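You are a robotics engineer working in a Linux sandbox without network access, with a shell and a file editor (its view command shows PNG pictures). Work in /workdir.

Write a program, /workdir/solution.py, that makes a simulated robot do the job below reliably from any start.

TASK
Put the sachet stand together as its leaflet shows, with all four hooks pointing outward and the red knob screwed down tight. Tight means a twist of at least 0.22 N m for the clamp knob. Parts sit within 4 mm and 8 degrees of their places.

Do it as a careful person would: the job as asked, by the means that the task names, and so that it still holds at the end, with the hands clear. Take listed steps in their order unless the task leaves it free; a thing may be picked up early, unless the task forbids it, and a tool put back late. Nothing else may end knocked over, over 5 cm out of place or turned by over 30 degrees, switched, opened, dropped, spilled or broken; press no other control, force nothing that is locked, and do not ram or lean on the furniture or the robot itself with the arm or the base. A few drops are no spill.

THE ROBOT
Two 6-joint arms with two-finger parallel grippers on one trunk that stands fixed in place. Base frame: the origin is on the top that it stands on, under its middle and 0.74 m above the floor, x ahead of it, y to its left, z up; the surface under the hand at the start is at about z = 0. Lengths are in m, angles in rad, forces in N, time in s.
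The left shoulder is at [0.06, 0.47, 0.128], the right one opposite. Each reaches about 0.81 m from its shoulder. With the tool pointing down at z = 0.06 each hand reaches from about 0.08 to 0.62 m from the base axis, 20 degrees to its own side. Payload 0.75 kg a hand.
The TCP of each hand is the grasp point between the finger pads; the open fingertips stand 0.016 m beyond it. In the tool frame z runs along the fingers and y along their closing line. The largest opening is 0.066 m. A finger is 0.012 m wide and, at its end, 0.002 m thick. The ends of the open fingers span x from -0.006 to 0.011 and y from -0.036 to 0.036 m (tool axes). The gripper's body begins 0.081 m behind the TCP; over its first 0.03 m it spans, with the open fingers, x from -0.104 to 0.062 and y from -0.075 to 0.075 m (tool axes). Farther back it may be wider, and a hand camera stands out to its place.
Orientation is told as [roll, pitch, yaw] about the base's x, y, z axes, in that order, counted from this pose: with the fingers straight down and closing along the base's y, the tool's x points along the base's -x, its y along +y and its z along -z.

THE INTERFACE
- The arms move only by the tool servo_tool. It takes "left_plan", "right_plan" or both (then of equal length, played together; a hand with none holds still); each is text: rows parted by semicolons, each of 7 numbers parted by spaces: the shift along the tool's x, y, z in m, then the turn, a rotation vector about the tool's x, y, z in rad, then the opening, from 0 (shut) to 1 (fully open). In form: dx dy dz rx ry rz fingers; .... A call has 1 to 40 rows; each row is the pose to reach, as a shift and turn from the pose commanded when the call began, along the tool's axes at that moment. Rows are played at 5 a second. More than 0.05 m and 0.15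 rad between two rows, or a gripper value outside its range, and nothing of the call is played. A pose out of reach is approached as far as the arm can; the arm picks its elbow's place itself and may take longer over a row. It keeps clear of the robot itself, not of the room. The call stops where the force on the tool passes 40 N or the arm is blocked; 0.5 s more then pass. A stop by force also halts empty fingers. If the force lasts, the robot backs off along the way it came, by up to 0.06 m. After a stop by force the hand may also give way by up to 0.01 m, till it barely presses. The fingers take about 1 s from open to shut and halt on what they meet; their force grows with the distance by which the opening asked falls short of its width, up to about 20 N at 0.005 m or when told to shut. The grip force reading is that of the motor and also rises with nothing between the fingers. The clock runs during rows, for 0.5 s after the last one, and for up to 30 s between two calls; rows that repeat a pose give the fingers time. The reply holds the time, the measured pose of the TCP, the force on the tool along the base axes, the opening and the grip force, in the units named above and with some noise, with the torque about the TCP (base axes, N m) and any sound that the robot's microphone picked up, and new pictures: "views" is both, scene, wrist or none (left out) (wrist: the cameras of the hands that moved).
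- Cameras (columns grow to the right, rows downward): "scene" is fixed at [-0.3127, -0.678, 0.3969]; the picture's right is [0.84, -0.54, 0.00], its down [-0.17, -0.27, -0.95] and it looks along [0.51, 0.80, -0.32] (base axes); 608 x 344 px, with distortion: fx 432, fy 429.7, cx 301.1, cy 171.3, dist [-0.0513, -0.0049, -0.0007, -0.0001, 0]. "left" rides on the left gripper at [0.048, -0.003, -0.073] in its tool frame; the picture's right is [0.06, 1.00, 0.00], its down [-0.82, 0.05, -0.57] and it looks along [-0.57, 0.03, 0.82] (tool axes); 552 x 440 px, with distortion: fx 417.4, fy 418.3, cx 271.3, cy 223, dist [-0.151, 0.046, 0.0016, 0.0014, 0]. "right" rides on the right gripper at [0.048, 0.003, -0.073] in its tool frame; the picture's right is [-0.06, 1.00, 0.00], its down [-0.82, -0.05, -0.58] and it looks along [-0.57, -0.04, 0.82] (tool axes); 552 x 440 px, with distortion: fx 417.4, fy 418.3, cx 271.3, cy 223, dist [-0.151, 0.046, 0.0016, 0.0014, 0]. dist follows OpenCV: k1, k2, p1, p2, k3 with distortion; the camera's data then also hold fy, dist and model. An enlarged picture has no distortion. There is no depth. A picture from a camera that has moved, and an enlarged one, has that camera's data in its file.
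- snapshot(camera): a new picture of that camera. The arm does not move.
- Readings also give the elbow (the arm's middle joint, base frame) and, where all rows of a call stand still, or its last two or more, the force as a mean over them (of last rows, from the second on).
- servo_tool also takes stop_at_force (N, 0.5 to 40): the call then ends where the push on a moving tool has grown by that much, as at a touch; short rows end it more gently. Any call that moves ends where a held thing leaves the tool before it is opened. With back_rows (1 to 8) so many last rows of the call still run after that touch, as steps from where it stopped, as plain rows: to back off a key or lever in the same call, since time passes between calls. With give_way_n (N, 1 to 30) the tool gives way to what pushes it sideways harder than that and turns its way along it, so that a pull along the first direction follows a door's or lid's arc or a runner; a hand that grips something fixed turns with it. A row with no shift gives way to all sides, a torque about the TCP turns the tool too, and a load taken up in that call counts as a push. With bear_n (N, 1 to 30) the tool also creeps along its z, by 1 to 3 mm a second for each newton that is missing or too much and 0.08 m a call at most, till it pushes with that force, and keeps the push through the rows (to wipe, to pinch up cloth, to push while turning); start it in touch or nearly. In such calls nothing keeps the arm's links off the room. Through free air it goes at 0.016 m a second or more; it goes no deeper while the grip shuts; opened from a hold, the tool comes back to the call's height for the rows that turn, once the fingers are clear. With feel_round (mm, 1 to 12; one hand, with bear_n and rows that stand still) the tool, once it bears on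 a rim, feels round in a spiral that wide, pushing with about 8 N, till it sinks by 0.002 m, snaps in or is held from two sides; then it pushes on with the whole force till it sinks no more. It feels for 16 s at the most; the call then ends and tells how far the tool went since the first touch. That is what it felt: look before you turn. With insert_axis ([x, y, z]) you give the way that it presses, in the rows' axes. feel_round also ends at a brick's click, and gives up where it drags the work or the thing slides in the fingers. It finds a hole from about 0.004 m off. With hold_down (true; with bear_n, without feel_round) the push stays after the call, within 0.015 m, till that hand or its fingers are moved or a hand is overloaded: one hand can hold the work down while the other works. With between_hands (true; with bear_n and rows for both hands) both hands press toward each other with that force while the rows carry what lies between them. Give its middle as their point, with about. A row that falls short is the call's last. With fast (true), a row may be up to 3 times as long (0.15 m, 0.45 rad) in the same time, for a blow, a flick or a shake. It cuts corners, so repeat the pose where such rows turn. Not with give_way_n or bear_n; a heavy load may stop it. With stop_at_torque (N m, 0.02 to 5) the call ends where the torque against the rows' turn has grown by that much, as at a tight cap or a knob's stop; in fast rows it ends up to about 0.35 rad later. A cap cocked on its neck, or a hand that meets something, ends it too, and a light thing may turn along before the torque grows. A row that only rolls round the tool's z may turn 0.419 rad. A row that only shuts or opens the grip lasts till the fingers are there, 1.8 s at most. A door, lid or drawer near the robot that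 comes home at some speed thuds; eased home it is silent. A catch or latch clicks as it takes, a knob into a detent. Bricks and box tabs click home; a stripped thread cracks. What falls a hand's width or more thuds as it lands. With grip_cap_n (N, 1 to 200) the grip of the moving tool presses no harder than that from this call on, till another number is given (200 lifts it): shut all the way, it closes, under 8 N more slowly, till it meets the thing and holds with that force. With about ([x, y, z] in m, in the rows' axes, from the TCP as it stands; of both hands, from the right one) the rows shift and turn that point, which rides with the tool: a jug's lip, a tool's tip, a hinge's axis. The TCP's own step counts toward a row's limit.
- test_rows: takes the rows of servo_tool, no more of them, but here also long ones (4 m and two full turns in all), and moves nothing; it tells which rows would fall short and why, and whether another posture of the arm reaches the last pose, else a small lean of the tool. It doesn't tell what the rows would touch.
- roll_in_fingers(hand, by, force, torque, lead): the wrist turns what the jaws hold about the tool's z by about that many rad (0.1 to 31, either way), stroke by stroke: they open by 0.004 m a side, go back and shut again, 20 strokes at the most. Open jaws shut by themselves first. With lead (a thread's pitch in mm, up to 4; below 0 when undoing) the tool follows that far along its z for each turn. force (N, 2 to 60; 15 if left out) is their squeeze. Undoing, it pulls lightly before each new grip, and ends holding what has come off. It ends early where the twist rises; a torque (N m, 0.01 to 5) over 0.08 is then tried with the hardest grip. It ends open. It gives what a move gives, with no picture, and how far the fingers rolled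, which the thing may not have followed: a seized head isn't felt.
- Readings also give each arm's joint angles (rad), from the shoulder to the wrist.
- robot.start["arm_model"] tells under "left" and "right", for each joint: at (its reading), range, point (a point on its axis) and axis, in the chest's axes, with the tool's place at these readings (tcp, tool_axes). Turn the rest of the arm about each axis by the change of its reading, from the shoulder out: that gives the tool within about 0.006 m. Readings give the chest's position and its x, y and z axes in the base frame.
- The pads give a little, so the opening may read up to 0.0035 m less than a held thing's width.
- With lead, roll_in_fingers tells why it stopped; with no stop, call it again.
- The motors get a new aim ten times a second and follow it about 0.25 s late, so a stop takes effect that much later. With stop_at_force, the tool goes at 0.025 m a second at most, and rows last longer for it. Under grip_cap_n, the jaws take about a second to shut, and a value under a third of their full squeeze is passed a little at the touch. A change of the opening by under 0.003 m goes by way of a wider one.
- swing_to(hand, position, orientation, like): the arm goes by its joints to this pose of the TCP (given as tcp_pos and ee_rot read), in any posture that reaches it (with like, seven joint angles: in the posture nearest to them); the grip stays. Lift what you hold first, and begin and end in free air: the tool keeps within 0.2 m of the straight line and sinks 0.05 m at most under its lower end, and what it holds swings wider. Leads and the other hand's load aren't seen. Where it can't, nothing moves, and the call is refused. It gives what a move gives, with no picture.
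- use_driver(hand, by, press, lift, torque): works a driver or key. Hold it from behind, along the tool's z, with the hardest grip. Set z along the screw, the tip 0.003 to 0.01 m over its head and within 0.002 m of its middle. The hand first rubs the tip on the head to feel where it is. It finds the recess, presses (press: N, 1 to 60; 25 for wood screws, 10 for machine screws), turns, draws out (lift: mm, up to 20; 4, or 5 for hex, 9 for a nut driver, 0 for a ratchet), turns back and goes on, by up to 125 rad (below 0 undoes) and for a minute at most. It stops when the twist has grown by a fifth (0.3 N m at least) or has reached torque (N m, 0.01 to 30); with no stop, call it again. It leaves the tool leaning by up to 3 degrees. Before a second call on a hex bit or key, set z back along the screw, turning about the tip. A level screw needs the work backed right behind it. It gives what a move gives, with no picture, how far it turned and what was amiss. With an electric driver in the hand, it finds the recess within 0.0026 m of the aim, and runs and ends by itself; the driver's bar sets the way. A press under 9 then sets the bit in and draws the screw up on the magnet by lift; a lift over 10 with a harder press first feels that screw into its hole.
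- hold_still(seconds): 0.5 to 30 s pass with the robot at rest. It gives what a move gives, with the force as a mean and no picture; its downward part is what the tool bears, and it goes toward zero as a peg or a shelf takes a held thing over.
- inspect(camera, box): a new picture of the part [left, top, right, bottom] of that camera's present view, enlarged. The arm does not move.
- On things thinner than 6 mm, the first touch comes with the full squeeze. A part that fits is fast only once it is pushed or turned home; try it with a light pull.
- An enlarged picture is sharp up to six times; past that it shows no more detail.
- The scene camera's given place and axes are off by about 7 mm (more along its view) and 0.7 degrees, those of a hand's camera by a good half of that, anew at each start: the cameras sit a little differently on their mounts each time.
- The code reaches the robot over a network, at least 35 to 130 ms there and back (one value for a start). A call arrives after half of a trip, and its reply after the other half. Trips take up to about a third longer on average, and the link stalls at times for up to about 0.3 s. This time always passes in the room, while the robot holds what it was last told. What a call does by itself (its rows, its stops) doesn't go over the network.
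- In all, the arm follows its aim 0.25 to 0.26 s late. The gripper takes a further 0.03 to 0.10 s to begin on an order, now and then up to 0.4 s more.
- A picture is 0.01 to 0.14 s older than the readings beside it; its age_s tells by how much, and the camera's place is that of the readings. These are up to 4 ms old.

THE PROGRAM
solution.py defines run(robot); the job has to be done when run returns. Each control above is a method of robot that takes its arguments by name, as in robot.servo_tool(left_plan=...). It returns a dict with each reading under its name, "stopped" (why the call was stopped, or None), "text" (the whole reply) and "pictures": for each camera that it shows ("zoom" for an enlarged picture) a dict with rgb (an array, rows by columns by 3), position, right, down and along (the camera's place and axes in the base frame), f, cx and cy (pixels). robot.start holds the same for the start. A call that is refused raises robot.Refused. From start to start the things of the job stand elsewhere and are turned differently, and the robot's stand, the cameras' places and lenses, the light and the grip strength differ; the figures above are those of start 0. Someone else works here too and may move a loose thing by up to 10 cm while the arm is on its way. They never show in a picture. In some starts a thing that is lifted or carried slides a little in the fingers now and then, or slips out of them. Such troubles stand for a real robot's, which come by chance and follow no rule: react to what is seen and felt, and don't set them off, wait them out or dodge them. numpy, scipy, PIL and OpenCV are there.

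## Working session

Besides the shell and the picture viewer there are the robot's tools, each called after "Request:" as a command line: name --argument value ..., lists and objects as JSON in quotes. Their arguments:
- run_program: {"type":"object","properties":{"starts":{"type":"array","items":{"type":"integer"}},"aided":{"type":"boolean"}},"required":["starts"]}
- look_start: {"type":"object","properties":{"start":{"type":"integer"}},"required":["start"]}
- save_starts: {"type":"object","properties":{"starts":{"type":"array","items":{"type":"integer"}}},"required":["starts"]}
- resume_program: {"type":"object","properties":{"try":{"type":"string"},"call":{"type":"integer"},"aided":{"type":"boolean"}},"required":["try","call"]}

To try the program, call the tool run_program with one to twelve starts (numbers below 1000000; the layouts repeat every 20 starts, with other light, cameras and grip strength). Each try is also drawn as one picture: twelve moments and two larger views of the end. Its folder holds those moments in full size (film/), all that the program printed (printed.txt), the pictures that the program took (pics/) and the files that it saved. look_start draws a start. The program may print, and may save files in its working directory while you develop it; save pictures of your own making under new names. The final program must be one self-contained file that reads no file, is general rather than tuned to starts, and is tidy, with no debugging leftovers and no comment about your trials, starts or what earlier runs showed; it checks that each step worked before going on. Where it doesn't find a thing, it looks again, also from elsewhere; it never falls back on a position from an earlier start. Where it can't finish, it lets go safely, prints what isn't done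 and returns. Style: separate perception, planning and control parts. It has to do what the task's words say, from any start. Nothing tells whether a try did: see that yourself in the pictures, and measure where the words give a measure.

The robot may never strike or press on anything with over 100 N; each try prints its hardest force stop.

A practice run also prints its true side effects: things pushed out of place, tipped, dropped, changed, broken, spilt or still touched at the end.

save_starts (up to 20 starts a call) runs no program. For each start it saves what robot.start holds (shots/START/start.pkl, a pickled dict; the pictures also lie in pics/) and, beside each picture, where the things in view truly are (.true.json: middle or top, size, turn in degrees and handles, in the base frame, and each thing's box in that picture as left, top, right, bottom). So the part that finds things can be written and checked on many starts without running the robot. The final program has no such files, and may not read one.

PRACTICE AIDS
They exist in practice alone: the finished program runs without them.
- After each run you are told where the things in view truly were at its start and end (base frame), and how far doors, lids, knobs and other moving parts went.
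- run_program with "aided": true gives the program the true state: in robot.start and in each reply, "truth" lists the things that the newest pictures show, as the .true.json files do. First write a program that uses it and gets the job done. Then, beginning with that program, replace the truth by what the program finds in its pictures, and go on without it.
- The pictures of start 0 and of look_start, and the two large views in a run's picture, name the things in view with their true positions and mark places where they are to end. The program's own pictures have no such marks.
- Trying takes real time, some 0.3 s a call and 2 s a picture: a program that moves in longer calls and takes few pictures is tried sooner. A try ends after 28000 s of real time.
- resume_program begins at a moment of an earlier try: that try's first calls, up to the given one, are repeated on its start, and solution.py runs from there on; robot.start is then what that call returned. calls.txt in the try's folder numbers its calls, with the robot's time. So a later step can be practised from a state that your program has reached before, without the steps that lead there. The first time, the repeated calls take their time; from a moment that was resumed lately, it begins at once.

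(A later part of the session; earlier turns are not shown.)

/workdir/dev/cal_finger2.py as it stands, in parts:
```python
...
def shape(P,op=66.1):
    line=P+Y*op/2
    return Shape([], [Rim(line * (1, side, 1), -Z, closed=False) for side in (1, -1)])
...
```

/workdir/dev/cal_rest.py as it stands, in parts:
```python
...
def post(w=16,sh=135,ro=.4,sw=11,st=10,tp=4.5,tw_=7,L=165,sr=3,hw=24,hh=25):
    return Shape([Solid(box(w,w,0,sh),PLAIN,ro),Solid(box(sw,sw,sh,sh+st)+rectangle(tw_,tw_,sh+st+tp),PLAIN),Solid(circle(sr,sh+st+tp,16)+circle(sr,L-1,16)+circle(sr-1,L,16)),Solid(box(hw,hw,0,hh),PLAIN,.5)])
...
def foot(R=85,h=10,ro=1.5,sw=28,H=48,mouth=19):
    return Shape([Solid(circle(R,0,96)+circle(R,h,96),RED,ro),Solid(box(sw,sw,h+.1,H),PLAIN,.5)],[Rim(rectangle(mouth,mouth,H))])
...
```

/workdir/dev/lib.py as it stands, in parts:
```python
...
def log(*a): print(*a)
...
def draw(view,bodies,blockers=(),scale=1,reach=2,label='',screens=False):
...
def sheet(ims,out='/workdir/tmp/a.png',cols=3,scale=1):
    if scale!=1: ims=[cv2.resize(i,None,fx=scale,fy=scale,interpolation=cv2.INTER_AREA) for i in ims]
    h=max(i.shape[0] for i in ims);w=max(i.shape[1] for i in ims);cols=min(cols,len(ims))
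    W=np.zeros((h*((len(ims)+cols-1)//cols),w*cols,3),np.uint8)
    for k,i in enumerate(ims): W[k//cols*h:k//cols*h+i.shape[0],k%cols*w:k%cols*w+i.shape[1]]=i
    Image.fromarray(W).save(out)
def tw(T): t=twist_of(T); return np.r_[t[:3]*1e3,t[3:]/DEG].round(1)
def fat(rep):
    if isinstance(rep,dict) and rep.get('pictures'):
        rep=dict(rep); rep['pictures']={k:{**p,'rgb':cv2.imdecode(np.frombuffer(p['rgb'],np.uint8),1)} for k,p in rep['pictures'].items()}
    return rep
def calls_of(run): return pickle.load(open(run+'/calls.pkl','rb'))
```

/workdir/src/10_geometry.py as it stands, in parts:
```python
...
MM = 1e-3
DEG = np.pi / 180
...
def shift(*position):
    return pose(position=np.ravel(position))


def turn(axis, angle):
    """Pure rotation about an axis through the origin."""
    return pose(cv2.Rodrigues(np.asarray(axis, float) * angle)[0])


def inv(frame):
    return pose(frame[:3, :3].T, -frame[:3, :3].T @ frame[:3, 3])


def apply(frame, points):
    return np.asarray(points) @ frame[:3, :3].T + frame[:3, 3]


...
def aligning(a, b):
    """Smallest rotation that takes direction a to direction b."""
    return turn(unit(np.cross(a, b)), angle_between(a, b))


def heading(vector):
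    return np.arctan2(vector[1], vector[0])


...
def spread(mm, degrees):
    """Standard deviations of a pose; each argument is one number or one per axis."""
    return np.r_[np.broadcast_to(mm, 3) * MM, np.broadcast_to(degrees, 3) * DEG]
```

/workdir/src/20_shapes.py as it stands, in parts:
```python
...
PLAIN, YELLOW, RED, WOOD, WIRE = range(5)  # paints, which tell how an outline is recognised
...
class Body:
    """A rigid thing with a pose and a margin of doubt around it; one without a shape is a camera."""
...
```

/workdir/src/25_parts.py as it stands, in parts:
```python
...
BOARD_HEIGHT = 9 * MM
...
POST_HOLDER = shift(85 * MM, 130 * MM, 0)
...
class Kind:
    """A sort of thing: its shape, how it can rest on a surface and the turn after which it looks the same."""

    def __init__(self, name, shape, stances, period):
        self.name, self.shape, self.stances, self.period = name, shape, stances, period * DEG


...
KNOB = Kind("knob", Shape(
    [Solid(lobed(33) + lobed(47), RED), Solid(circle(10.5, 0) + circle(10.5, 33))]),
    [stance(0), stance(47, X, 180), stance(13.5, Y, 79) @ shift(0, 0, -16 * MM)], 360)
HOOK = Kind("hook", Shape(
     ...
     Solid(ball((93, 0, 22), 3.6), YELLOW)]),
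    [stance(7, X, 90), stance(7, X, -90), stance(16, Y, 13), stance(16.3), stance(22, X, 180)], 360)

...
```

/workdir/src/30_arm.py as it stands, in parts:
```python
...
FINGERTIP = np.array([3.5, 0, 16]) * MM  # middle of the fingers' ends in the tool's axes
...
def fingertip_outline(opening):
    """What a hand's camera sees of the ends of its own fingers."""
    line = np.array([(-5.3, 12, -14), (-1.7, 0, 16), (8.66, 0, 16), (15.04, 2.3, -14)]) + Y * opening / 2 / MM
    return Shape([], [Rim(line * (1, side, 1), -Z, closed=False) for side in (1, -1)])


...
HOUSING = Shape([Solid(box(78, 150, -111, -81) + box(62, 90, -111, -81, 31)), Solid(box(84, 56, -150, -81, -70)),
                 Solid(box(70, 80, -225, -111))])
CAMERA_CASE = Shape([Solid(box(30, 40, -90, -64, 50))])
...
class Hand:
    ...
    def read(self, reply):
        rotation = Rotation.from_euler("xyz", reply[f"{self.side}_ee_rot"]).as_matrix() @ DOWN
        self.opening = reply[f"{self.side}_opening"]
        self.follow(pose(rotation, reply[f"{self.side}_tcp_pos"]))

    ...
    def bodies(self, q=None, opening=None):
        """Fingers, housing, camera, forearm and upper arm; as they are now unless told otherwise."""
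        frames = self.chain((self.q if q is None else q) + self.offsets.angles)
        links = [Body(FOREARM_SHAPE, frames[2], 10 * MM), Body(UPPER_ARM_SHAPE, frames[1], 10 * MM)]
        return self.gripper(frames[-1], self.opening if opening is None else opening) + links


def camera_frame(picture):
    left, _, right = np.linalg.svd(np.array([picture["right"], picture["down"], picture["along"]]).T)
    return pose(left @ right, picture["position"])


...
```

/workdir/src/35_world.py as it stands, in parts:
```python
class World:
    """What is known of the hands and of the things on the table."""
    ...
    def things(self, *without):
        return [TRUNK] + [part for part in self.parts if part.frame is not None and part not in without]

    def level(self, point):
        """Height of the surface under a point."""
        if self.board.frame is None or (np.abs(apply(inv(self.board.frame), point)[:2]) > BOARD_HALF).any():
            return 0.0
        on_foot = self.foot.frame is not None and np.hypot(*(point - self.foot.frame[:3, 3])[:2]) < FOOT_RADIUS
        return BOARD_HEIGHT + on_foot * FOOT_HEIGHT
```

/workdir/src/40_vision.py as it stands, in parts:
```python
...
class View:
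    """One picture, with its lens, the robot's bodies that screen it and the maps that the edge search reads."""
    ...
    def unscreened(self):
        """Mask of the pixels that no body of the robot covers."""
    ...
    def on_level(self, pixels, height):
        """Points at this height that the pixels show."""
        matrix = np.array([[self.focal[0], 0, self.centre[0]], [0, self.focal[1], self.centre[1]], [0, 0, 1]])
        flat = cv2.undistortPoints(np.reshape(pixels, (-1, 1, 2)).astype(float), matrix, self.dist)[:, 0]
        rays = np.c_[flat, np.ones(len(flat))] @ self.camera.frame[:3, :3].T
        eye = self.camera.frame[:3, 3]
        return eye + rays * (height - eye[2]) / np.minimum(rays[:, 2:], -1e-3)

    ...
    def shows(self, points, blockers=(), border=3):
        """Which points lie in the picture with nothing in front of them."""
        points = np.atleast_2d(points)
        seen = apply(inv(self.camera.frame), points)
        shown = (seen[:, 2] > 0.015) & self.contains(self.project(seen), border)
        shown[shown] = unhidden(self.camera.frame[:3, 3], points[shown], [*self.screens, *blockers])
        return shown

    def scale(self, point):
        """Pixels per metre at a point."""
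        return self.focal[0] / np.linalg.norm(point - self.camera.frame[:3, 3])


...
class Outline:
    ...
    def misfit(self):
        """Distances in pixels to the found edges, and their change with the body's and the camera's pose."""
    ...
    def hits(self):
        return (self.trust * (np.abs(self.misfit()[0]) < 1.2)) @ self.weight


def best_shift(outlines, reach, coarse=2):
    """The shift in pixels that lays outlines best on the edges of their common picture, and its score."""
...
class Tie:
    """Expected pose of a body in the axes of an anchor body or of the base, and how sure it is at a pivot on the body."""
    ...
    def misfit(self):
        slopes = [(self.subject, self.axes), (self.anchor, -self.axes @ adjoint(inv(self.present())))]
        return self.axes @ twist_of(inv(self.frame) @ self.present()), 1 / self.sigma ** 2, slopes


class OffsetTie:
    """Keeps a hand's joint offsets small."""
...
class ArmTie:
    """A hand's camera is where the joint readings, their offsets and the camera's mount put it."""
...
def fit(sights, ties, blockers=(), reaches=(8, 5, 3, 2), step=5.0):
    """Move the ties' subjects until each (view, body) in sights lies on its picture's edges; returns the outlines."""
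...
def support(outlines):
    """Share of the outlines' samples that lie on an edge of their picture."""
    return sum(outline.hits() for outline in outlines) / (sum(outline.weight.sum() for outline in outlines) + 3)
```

View /workdir/tmp/a.png

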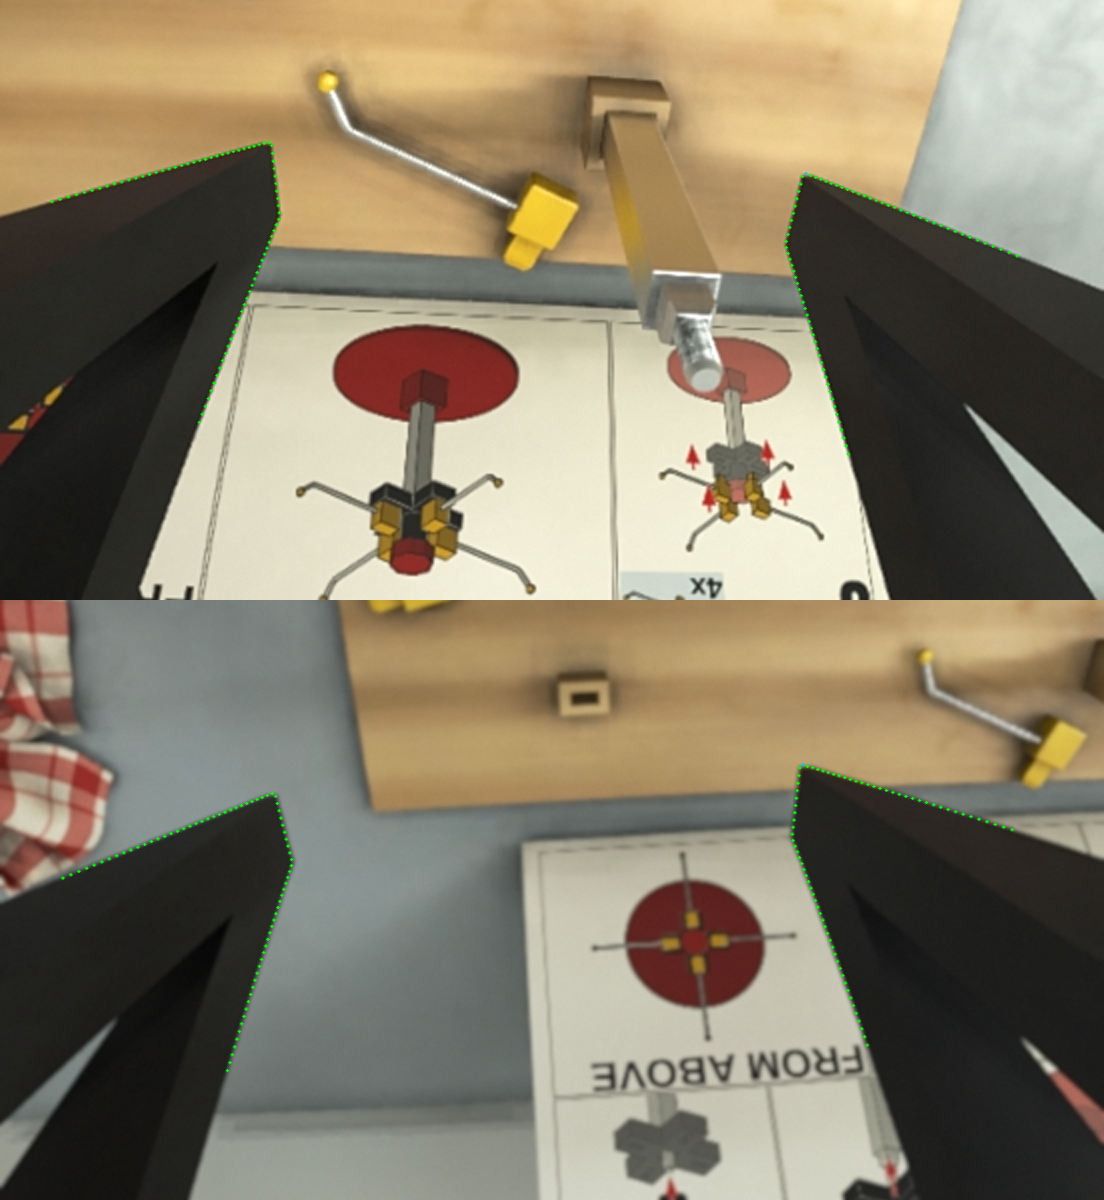

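```bash
cd /workdir; python3 - <<'E'
p='src/30_arm.py'; s=open(p).read()
s=s.replace("[(-5.3, 12, -14), (-1.7, 0, 16), (8.66, 0, 16), (15.04, 2.3, -14)]","[(-11.16, 2.3, -14), (-1.72, 0, 16), (8.69, 0, 16), (15.07, 12, -14)]")
open(p,'w').write(s)
p='src/25_parts.py'; s=open(p).read()
s=s.replace('''    """A sort of thing: its shape, how it can rest on a surface and the turn after which it looks the same."""

    def __init__(self, name, shape, stances, period):
        self.name, self.shape, self.stances, self.period = name, shape, stances, period * DEG
''','''    """A sort of thing: its shape, how it can rest, the turn after which it looks the same and its telltale paint."""

    def __init__(self, name, shape, stances, period, paint=PLAIN):
        self.name, self.shape, self.stances, self.period, self.paint = name, shape, stances, period * DEG, paint
''')
s=s.replace("stance(13.5, Y, 79) @ shift(0, 0, -16 * MM)], 360)","stance(13.5, Y, 79) @ shift(0, 0, -16 * MM)], 360, RED)")
s=s.replace("stance(16.3), stance(22, X, 180)], 360)","stance(16.3), stance(22, X, 180)], 360, YELLOW)")
open(p,'w').write(s)
E
cat > src/45_eyes.py <<'E'
# ======================================================================================
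# Perception: finding the things
# ======================================================================================

WORK_AREA = ((-0.09, 0.52), (-0.42, 0.43))
FLAT = spread((30, 30, 0.2), (0.1, 0.1, 10))
RESTING = spread((20, 20, 2.5), (6, 6, 20))
CONVINCING = 0.55  # share of an outline that has to lie on edges


def grid(xs, ys, step):
    return [np.array([x, y, 0]) for x in np.arange(*xs, step) for y in np.arange(*ys, step)]


def slide(view, body, reach, blockers=(), step=5.0, coarse=2):
    """Shift a body on its level, by up to reach in m, to where a view shows it best; returns the score."""
    outline = view.outline(body, blockers, step)
    if len(outline.points) < 8:
        return 0.0
    middle = apply(body.frame, outline.points.mean(0))
    pixels, score = best_shift([outline], reach * view.scale(middle), coarse)
    body.frame = shift(view.on_level(view.pixels(middle) + pixels, middle[2])[0] - middle) @ body.frame
    return score


def aim_camera(view, bodies, reach, rolls=(0,), coarse=2):
    """Turn a camera, by up to reach in pixels, to where its picture shows the bodies best."""
    start, tries = view.camera.frame, []
    for roll in rolls:
        view.camera.frame = start @ turn(Z, roll * DEG)
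        pixels, score = best_shift([view.outline(body, bodies, 3 + coarse) for body in bodies], reach, coarse)
        tries.append((score, view.camera.frame @ aligning(np.r_[pixels / view.focal, 1], Z)))
    view.camera.frame = max(tries, key=lambda found: found[0])[1]


def evidence(outlines):
    """Samples that lie on an edge, less half of those that do not."""
    return sum(1.5 * outline.hits() - 0.5 * outline.weight.sum() for outline in outlines)


def best_fit(part, frames, views, blockers, sigma=RESTING):
    """Fit a part from each of some poses, leave it at the one that the views bear out best and return its outlines."""
    tries = []
    for frame in frames:
        part.frame = frame
        showing = [view for view in views if view.shows(apply(frame, part.shape.probes[::7]), border=0).any()]
        outlines = fit([(view, part) for view in showing], [Tie(part, sigma)], blockers, (6, 4, 3, 2), 4)
        tries.append((evidence(outlines), support(outlines), part.frame))
    _, share, part.frame = max(tries, key=lambda found: found[0])
    return share


def likeliest(part, frames, view, reach, blockers, count=4, step=5.0):
    """The poses, out of many and after sliding them, that agree best with a view."""
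    tries = []
    for part.frame in frames:
        tries.append((slide(view, part, reach, blockers, step, 3), part.frame))
    return [frame for _, frame in sorted(tries, key=lambda found: -found[0])[:count]]


def patches(view, paint):
    """Middles and areas, in pixels, of the patches of a paint."""
    mask = (view.tint[..., paint - 1] > 0.6).astype(np.uint8) & view.unscreened()
    _, _, stats, middles = cv2.connectedComponentsWithStats(cv2.morphologyEx(mask, cv2.MORPH_OPEN, np.ones((3, 3))))
    return zip(middles[1:], stats[1:, cv2.CC_STAT_AREA])


def leads(world, kind, views):
    """Where to search for a kind of thing, best first: a view, places in it and how far around each."""
    if kind.paint == PLAIN:
        places = np.array(grid(*WORK_AREA, 0.06))
        found = [(view, places[view.shows(places + 0.02 * Z, world.things(), 0)], 0.036) for view in views]
        return sorted(found, key=lambda lead: lead[0].focal[0] / lead[0].scale(world.foot.centre))
    found = []
    for view in views:
        for middle, area in patches(view, kind.paint):
            place = view.on_level(middle, 0.045 if kind is KNOB else 0.02)[0]
            inside = all(low < number < high for number, (low, high) in zip(place, WORK_AREA))
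            if inside and 80 < area / (view.scale(place) * MM) ** 2 < 2500:
                found.append((area, (view, [place], 0.03)))
    return [lead for _, lead in sorted(found, key=lambda lead: -lead[0])]


def search(world, part, views):
    """Find a loose part anywhere on the table; its pose is None if the views do not show it."""
    kind, part.frame = part.kind, None
    blockers = world.things()
    yaws = [turn(Z, yaw) for yaw in np.arange(0, kind.period, 6.5 * MM / kind.shape.radius)]
    for view, places, reach in leads(world, kind, views):
        grown = [Body(body.shape, body.frame, 5 * MM) for body in blockers if body is not world.board]
        places = [place for place in places if kind.paint == PLAIN or view.shows(place, grown, 0)[0]]
        frames = [shift(*place[:2], world.level(place)) @ yaw @ stance
                  for place in places for yaw in yaws for stance in kind.stances]
        if frames:
            share = best_fit(part, likeliest(part, frames, view, reach, blockers), views, blockers)
            log("search", kind.name, len(frames), round(share, 2), tw(part.frame))  #D
            if share > CONVINCING:
                return True
    part.frame = None
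    return False


def find_furniture(world, view):
    """First, rough places of the foot, the board and the leaflet."""
    rough = spread((30, 30, 8), (0.7, 0.7, 5))
    for part in (world.foot, world.board, world.leaflet):
        height = 0.0 if part is world.leaflet else BOARD_HEIGHT
        ahead = 0.28 * (part is world.leaflet)
        frames = [shift(place + (ahead, 0, height)) for place in grid((0.1, 0.46), (-0.2, 0.21), 0.05)]
        blockers = world.things()
        share = best_fit(part, likeliest(part, frames, view, 0.04, blockers, step=7), [view], blockers, rough)
        part.frame = shift(*part.frame[:2, 3], height) @ turn(Z, heading(part.frame[:, 0]))
        log(part.kind.name, round(share, 2), tw(part.frame))  #D


class Calibration:
    """Pictures of the board, from which the joints' offsets and the cameras' true places are worked out."""

    def __init__(self, world, scene_camera):
        self.world = world
        self.views, self.finger_sights = [], []
        self.ties = [Tie(scene_camera, spread(8, 0.7))]
        for hand in world.hands:
            self.ties += [OffsetTie(hand), Tie(hand.mount, spread(4, 0.35))]

    def add_fingers(self, hand, picture):
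        """A camera's mount shows in where it sees its own fingertips."""
        view, tips = View(picture, hand.mount), Body(fingertip_outline(hand.opening), np.eye(4))
        tie, tries = Tie(hand.mount, spread(4, 0.35)), []
        for depth in np.arange(-14, 15, 4) * MM:
            hand.mount.frame = tie.frame @ shift(depth * Z)
            pixels, score = best_shift([view.outline(tips, step=3)], 40)
            tries.append((score, hand.mount.frame @ shift(*-pixels / view.scale(FINGERTIP), 0)))
        hand.mount.frame = max(tries, key=lambda found: found[0])[1]
        outlines = fit([(view, tips)], [tie], step=3)
        log("fingers", hand.side, round(support(outlines), 2), tw(inv(tie.frame) @ hand.mount.frame))  #D
        self.finger_sights.append((view, tips))

    def landmarks(self):
        world = self.world
        return [part for part in (world.board, world.foot, world.post) if part.frame is not None]

    def add(self, view, hand=None):
        """Lay a view on the landmarks, and keep it if it shows them."""
        landmarks, blockers, start = self.landmarks(), self.world.things(), view.camera.frame
        if hand:
            tie = Tie(view.camera, spread(15, 4))
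            aim_camera(view, landmarks, 70, (-3, 0, 3), 4)
            outlines = fit([(view, body) for body in landmarks], [tie], blockers, (16, 10, 6, 4, 2))
            log("view", hand.side, round(support(outlines), 2), tw(inv(start) @ view.camera.frame))  #D
            if support(outlines) < CONVINCING:
                view.camera.frame = start
                return False
            self.ties.append(ArmTie(view.camera, hand, spread(0.4, 0.06)))
        self.views.append(view)
        self.solve()
        return True

    def solve(self):
        landmarks = self.landmarks()
        ties = self.ties + [Tie(part, FLAT) for part in landmarks]
        sights = [(view, part) for view in self.views for part in landmarks]
        fit(sights + self.finger_sights, ties, self.world.things(), (3, 2, 2))
E
cat > dev/t_survey.py <<'E'
exec(open('/workdir/dev/lib.py').read())
s=sys.argv[1]; QUIET=len(sys.argv)>2
_log=log
if QUIET: log=lambda *a:None
c=calls_of('runs/010_start'+s); st=fat(c[0][2]); w=World(st)
sc=Body(None,camera_frame(st['pictures']['scene'])); cal=Calibration(w,sc)
for h in w.hands: cal.add_fingers(h,st['pictures'][h.side])
def mk(name,pic):
    hand=next((h for h in w.hands if h.side==name),None)
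    screens=[b for h in w.hands for b in h.bodies() if h is not hand or b.shape not in (HOUSING,CAMERA_CASE)]
    return View(pic,Body(None,hand.tool@hand.mount.frame) if hand else sc,screens),hand
for n,k,r in c[1:]:
    if n!='snapshot':
        for h in w.hands: h.read(r)
v,_=mk('scene',fat(c[-1][2])['pictures']['scene'])
t=time.time()
find_furniture(w,v)
w.post.frame=w.board.frame@POST_HOLDER
cal.add(v)
views=[v]; ok=[]
for n,k,r in c[1:-1]:
    if n!='snapshot':
        for h in w.hands: h.read(r)
    else:
        v,h=mk(k['camera'],fat(r)['pictures'][k['camera']]); ok.append(int(cal.add(v,h))); views.append(v)
t1=time.time()
res=np.array([t.misfit()[0] for t in cal.ties if isinstance(t,ArmTie)]); _log(s,ok,'resid',(res.std(0)*np.r_[1e3,1e3,1e3,57,57,57]).round(2),[(h.offsets.angles/DEG).round(1) for h in w.hands])
L=w.leaflet; bl=w.things(L)
fr=[f for v in cal.views[:4] for f in likeliest(L,[L.frame],v,.04,bl,1,7)]
log('leaflet',best_fit(L,fr,cal.views,bl,FLAT))
for p in (*w.hooks,w.knob,w.hub): search(w,p,cal.views)
T=st['truth']; seen=[]
for n,k,r in c:
    if isinstance(r,dict) and r.get('truth'): seen+=r['truth']
out=[]
CEN={'hook':(41.5,0,3.5),'knob':(0,0,23.5),'post':(0,0,82.5),'foot':(0,0,24),'hub':(0,0,0),'board':(0,0,8),'leaflet':(0,0,133)}
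for p in w.parts:
    if p.frame is None: out.append(p.kind.name+' MISSING'); continue
    cen=apply(p.frame,np.array(CEN[p.kind.name])*MM); e=min(((cen-t['centre'])*1e3 for t in seen if p.kind.name in t['name']),key=np.linalg.norm)
    out.append('%s(%d %d %d)'%(p.kind.name,*e.round()))
_log('  ',' '.join(out),'t %.0f %.0f'%(t1-t,time.time()-t1))
if not QUIET: sheet([draw(v,w.things(),w.things(),screens=True) for v in views],cols=4,scale=.75)
E
python3 dev/t_survey.py 5 | tail -32
```

```text
fingers right 0.97 [ 0.4 -1.4 -7.4  0.3 -0.2 -0.2]
foot 0.89 [212.9 -60.6   9.    0.    0.    0. ]
board 0.89 [254.7 -55.3   9.    0.    0.    0.1]
leaflet 0.77 [536.3 -41.4   0.    0.    0.   -3.5]
view left 0.69 [-8.1 -8.7 -5.8  0.5  0.  -1.6]
view left 0.88 [-0.8 -0.4  0.7  0.1  0.3  0.1]
view left 0.82 [-0.8 -0.3 -0.7 -0.1  0.1  0.1]
view left 0.89 [ 0.4 -1.   0.6 -0.2 -0.  -0. ]
view left 0.63 [ 0.3  0.3 -0.2 -0.1 -0.2 -0.2]
view right 0.8 [ 6.7 -0.7 -1.4 -2.2  0.4 -0.5]
view right 0.92 [-2.3  1.   2.2  0.7  0.   0.2]
view right 0.91 [ 1.5 -1.1  1.3  0.  -0.1 -0.1]
view right 0.97 [ 1.2 -1.3  0.7 -0.3 -0.3  0. ]
view right 0.86 [-9.2  2.3 -2.4  0.1  1.3  0.7]
5 [1, 1, 1, 1, 1, 1, 1, 1, 1, 1] resid [0.09 0.11 0.1  0.02 0.01 0.01] [array([-1.3, -0.8,  0.6,  1. ,  1.6,  0.9]), array([ 0.4, -0.1, -0.1,  1.4, -2.1, -0.5])]
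leaflet 0.3574186816729666
search hook 270 0.83 [ 298.3 -272.4   16.5   13.9 -119.9 -119. ]
search hook 270 0.84 [ 197.5 -230.    16.    58.    82.3   83.5]
search hook 270 0.77 [ 126.5 -302.7   15.3   53.9   90.3   89.9]
search hook 270 0.77 [392.3  48.3  16.8  57.5 -86.5 -84.4]
search knob 87 0.33 [446.2  24.2   0.   -2.4   1.4 148.2]
search knob 87 0.3 [446.1  -4.9   0.5  -1.7  -2.4 137.4]
search knob 87 0.35 [446.6 160.5  11.   65.2  61.  -78.5]
search knob 87 0.3 [445.6  25.5  -0.2  -0.5  -1.8 -66.5]
search knob 87 0.29 [ 444.3  -10.4    0.3    2.3   -2.3 -143.5]
search knob 87 0.36 [445.1 113.1  11.3 -50.3  63.8  62.2]
search knob 87 0.9 [ 23.8 148.5  48.8 155.9 -87.3  -0.6]
search hub 385 0.18 [279.  363.6   7.9  -3.8   0.7  25.2]
search hub 550 0.19 [ 85.6 378.1   8.1   0.3  -0.2  61.5]
search hub 242 0.23 [ 323.5 -419.9    9.2   -0.6    1.8   77.1]
search hub 286 0.89 [196.6 103.4  17.6  -0.8  -0.2  21.1]
   board(2 6 0) leaflet(1 6 0) foot(2 4 0) post(0 6 -1) hub(0 4 1) knob(-1 2 1) hook(6 5 1) hook(4 3 0) hook(5 2 0) hook(2 7 1) t 10 35
```

```bash
cd /workdir; echo 0 1 2 6 7 8 9 10 15 16 19 | tr ' ' '\n' | xargs -P2 -I{} sh -c 'python3 dev/t_survey.py {} q 2>&1 | tail -3'
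```

```text
0 [1, 1, 1, 1, 1, 1, 1, 1, 1, 1] resid [0.22 0.13 0.17 0.02 0.03 0.02] [array([ 0.8,  0. , -0.4, -0.1, -2. ,  1.1]), array([-0.6, -0.3, -0.1, -1. ,  1.7,  1.8])]
   board(3 -4 0) leaflet(5 -13 0) foot(3 -2 0) post(5 -4 0) hub(5 -1 0) knob(2 -4 -2) hook(2 -4 0) hook(0 -1 0) hook(1 -3 1) hook(0 -1 -1) t 12 44
1 [1, 1, 1, 1, 0, 1, 1, 1, 1, 1] resid [0.08 0.15 0.09 0.02 0.02 0.03] [array([ 1.1,  0.4, -0.4, -2.1,  0.8,  1.2]), array([-0.9, -0. , -0. ,  1.2,  2.4, -0.8])]
   board(-4 -1 0) leaflet(-1 13 0) foot(-4 -1 0) post(-3 -2 0) hub MISSING knob(-4 -1 -2) hook(-5 -1 1) hook(-8 0 -8) hook(-8 0 -1) hook(-8 0 -3) t 11 76
2 [1, 1, 1, 1, 1, 1, 1, 1, 1, 1] resid [0.1  0.16 0.09 0.02 0.02 0.02] [array([ 0.3, -0.2, -0.4, -1.3,  0.4, -2.5]), array([ 0.8,  0.7, -0.8, -2.5,  0.3, -0.3])]
   board(1 3 0) leaflet(5 -5 0) foot(2 2 0) post(1 2 0) hub(1 3 1) knob(1 2 -1) hook(4 2 -1) hook(2 2 -1) hook(2 4 0) hook(1 2 -2) t 13 59
6 [1, 1, 1, 1, 1, 1, 1, 1, 1, 1] resid [0.14 0.11 0.09 0.03 0.02 0.01] [array([ 0.8,  0.3, -0.5, -2.8, -0.2, -1.1]), array([ 0.6,  0.7, -0.8, -2. , -0.2, -0.9])]
   board(4 0 0) leaflet(8 -7 0) foot(3 1 0) post(4 1 0) hub(3 1 0) knob(4 1 -2) hook(4 2 1) hook(5 0 1) hook(5 0 0) hook(4 1 1) t 13 40
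7 [1, 1, 1, 1, 1, 1, 1, 1, 1, 1] resid [0.13 0.11 0.12 0.02 0.01 0.03] [array([ 0.3, -0. ,  0. , -2.5,  1.4, -2.3]), array([ 0.3,  0.3, -0.6,  1. , -0.5, -2. ])]
   board(-1 4 0) leaflet(3 8 0) foot(-1 3 0) post(-2 5 0) hub(-3 4 0) knob(-4 6 1) hook(0 5 0) hook(3 3 -1) hook(2 5 0) hook(-1 2 -4) t 11 40
8 [1, 1, 1, 1, 0, 1, 1, 1, 1, 1] resid [0.21 0.14 0.21 0.03 0.02 0.01] [array([-1.6, -0.2, -0.1,  4.9,  0. , -0.1]), array([ 0.4, -0.9,  1.1, -1.3, -1.6, -2.2])]
   board(1 -3 0) leaflet(7 -12 0) foot(1 -3 0) post(1 -3 0) hub(0 -4 -7) knob(1 -2 -1) hook(2 -3 0) hook(0 -3 0) hook(1 -3 0) hook(-1 -4 -4) t 10 80
9 [1, 1, 1, 1, 1, 1, 1, 1, 1, 1] resid [0.11 0.14 0.1  0.02 0.02 0.02] [array([ 0.1, -0.4, -0.3,  1.6, -3.1, -3. ]), array([-0.1,  0. , -0.2, -1.1, -0.6,  1.7])]
   board(7 -2 0) leaflet(11 -5 0) foot(6 -1 0) post(8 -3 0) hub(10 -2 1) knob(8 -3 -2) hook(9 -2 1) hook(6 -1 -1) hook(7 -3 1) hook(5 -3 -2) t 13 82
10 [0, 0, 1, 1, 1, 1, 1, 1, 1, 1] resid [0.09 0.09 0.07 0.01 0.01 0.01] [array([-0.8, -0.9,  0.7,  2.1, -1.2, -2.7]), array([ 0.1,  0.9, -1.2, -1.4,  1.5, -1.9])]
   board(2 1 0) leaflet(-71 21 0) foot(1 1 0) post(3 1 0) hub(1 2 1) knob(3 -1 -1) hook(1 1 -1) hook(1 1 0) hook(0 2 0) hook MISSING t 10 50
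15 [1, 1, 1, 1, 1, 1, 1, 1, 1, 1] resid [0.18 0.19 0.17 0.02 0.02 0.01] [array([ 0.5,  0.1, -0.4, -2.6,  1.5,  0.5]), array([ 0.1, -0.5, -0.2,  0.6,  0.1,  0.8])]
   board(-2 2 0) leaflet(1 -4 0) foot(-2 2 -1) post(-2 3 0) hub(-4 2 -3) knob(-3 2 2) hook(0 2 1) hook(-2 0 -1) hook(-3 0 -2) hook(-3 0 -2) t 14 73
19 [1, 1, 0, 1, 1, 1, 1, 1, 1, 1] resid [0.12 0.15 0.11 0.03 0.02 0.01] [array([-0.7, -0.4,  0.5, -1.5,  1.8,  2.1]), array([ 1.1, -0.1, -0.5,  1.2, -3.2, -3.5])]
   board(3 9 0) leaflet(4 15 0) foot(3 8 0) post(0 10 0) hub(-1 9 1) knob(1 11 -2) hook(4 9 0) hook(6 6 -3) hook(7 6 -2) hook(6 6 -5) t 15 25
16 [1, 1, 1, 1, 1, 1, 1, 1, 1, 1] resid [0.08 0.15 0.09 0.03 0.02 0.03] [array([ 2.2,  0.3, -0.2, -2.8, -4.6,  2.4]), array([-0.6,  0.6, -0.8, -0.9,  0.3, -3.1])]
   board(8 -4 0) leaflet(11 -19 0) foot(8 -2 0) post(10 -5 -1) hub MISSING knob(11 -4 -3) hook(4 -2 1) hook(6 -5 -1) hook(6 -1 2) hook(5 -6 1) t 13 115
```

```bash
cd /workdir; (python3 dev/t_survey.py 1 | grep -v '^view'| tail -22; cp tmp/a.png tmp/b.png; python3 dev/t_survey.py 10 | head -32 ) 2>&1 | cut -c1-110; python3 - <<'E'
import json
for s in (1,10,16,8):
    print(s,[(t['name'][-4:],t['centre'],t['yaw'],t['tilt']) for t in json.load(open(f'/workdir/shots/{s}/pics/000_scene.true.json'))['things'] if t['name'][-3:] in('hub','ook')])
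E
```

```text
foot 0.92 [267.7 -10.3   9.    0.    0.   -0.2]
board 0.86 [311.  -17.1   9.    0.    0.   -1. ]
leaflet 0.71 [607.8  14.    0.    0.    0.    1.9]
1 [1, 1, 1, 1, 0, 1, 1, 1, 1, 1] resid [0.08 0.15 0.09 0.02 0.02 0.03] [array([ 1.1,  0.4, -0.4, -2.1,  0.8,  
leaflet 0.5819600142439206
search hook 270 0.85 [ 272.8 -132.8   16.6    2.4 -124.7 -127.5]
search hook 270 0.83 [ 253.3 -276.7    8.3   70.6   68.2   67.4]
search hook 270 0.82 [ 205.5 -294.8    8.    77.4   58.5   63.3]
search hook 270 0.79 [ 205.4 -294.8    7.6   76.1   60.    62.2]
search knob 87 0.12 [534.5 -37.   10.4 -84.2  43.  101.8]
search knob 87 0.93 [407.8 -88.3   7.    0.3  -0.6 -28. ]
search hub 231 0.3 [392.6 424.9   8.   -0.5   0.9   9.6]
search hub 253 0.2 [422.4 -60.5  17.3  -4.    0.1  62.1]
search hub 385 0.17 [453.3 185.8  17.   -2.   -4.6  -0.3]
search hub 451 0.5 [272.7 253.6   9.1  -6.6   4.3  66.1]
search hub 605 0.18 [ -67.4 -388.1    8.2    0.    -0.3   17.7]
search hub 550 0.33 [ 81.5 371.4   8.1  -0.6  -0.   60.2]
search hub 341 0.25 [ 222.2 -251.1   15.9    1.6    1.7   -0.7]
search hub 627 0.45 [275.2 255.3   7.8  -4.9   5.4  69.8]
search hub 649 0.54 [273.  244.6   9.2  -4.   -3.5  68.4]
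search hub 847 0.13 [356.6 245.8   7.5   1.3   0.4  49.9]
   board(-4 -1 0) leaflet(-1 13 0) foot(-4 -1 0) post(-3 -2 0) hub MISSING knob(-4 -1 -2) hook(-5 -1 1) hook(-
fingers left 0.95 [ 1.4 -1.3 -2.6  0.3  0.2  0.2]
fingers right 0.97 [-0.2  2.1 -5.7  0.1 -0.2  0.4]
foot 0.9 [268.8 -63.3   9.    0.    0.    0.2]
board 0.81 [310.  -30.    9.    0.    0.   -0.2]
leaflet 0.73 [531.3 -56.7   0.    0.    0.   -0.5]
view left 0.55 [-10.7  -5.5  -9.6  -1.7  -0.5   1.3]
view left 0.48 [ 3.9 -6.1 -1.3  0.2 -1.6  1.9]
view left 0.56 [-7.7 -6.1 -2.  -1.5 -0.9  1.8]
view left 0.91 [-3.  -1.8 -0.5 -0.3  0.6  0.9]
view left 0.68 [-3.  -3.5  1.8 -0.1  0.6  0.4]
view right 0.8 [-7.3  1.6 -4.1  1.9  0.5 -1.8]
view right 0.8 [ 0.6 -4.5  1.1 -0.3  0.  -0.2]
view right 0.91 [-0.7 -0.7  0.7  0.1 -0.1 -0. ]
view right 0.96 [-1.5 -0.8 -1.2 -0.3  0.3  0.4]
view right 0.95 [-5.3 -2.9 -2.6 -0.6  0.8  0.2]
10 [0, 0, 1, 1, 1, 1, 1, 1, 1, 1] resid [0.09 0.09 0.07 0.01 0.01 0.01] [array([-0.8, -0.9,  0.7,  2.1, -1.2, 
leaflet 0.304363734705428
search hook 270 0.81 [ 290.5 -220.6   16.6   59.8  -84.7  -85.8]
search hook 270 0.9 [ 335.  -175.6   25.1    0.6   -0.8  -89.8]
search hook 270 0.36 [312.1 435.6   7.3  89.9   7.7   7.6]
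search hook 270 0.82 [ 116.7 -176.8   15.1   17.3    8.3 -128.1]
search hook 270 0.36 [312.1 435.6   7.3  89.9   7.7   7.6]
search knob 87 0.2 [ 272.9 -189.3   33.9  -57.3   61.7   74.3]
search knob 87 0.94 [431.1 200.6   8.4   0.7  -0.6  10.7]
search hub 341 0.35 [349.5 370.7   7.9  -0.7  -0.1  39.1]
search hub 528 0.21 [ 80.8 378.1   7.4  -0.3   0.3  63.3]
search hub 143 0.19 [ 402.6 -204.8   16.4   -0.1   -2.8    3.1]
search hub 297 0.14 [ 130.8 -399.     8.    -1.2   -0.7   28.8]
search hub 341 0.14 [ 364.6 -415.7    8.2    2.4   -1.6   71.1]
search hub 550 0.16 [ -67.7 -387.3    8.9    0.2   -1.    30. ]
search hub 572 0.8 [221.2 197.5  17.8  -0.   -0.4  81.5]
   board(2 1 0) leaflet(-71 21 0) foot(1 1 0) post(3 1 0) hub(1 2 1) knob(3 -1 -1) hook(1 1 -1) hook(1 1 0) ho
1 [(' hub', [0.273, 0.246, 0.015], 66.0, 10), ('hook', [0.266, -0.235, 0.016], 86.0, 90), ('hook', [0.417, -0.264, 0.011], 113.0, 90), ('hook', [0.236, -0.13, 0.016], -178.0, 90), ('hook', [0.225, -0.255, 0.012], 78.0, 90)]
10 [(' hub', [0.22, 0.195, 0.017], 81.0, 0), ('hook', [0.271, -0.259, 0.016], -111.0, 90), ('hook', [0.091, -0.211, 0.007], -129.0, 16), ('hook', [0.334, -0.218, 0.029], -90.0, 0), ('hook', [0.439, -0.136, 0.019], -135.0, 83)]
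16 [(' hub', [0.16, 0.18, 0.017], 103.0, 0), ('hook', [0.199, -0.279, 0.016], -26.0, 90), ('hook', [0.095, -0.236, 0.007], -145.0, 16), ('hook', [0.372, -0.239, 0.016], 95.0, 90), ('hook', [0.399, -0.218, 0.029], -90.0, 0)]
8 [(' hub', [0.126, 0.217, 0.017], -124.0, 13), ('hook', [0.126, -0.269, 0.014], 113.0, 90), ('hook', [0.236, -0.236, 0.016], 20.0, 90), ('hook', [0.038, -0.18, 0.007], -79.0, 16), ('hook', [0.361, -0.112, 0.016], -91.0, 90)]
```

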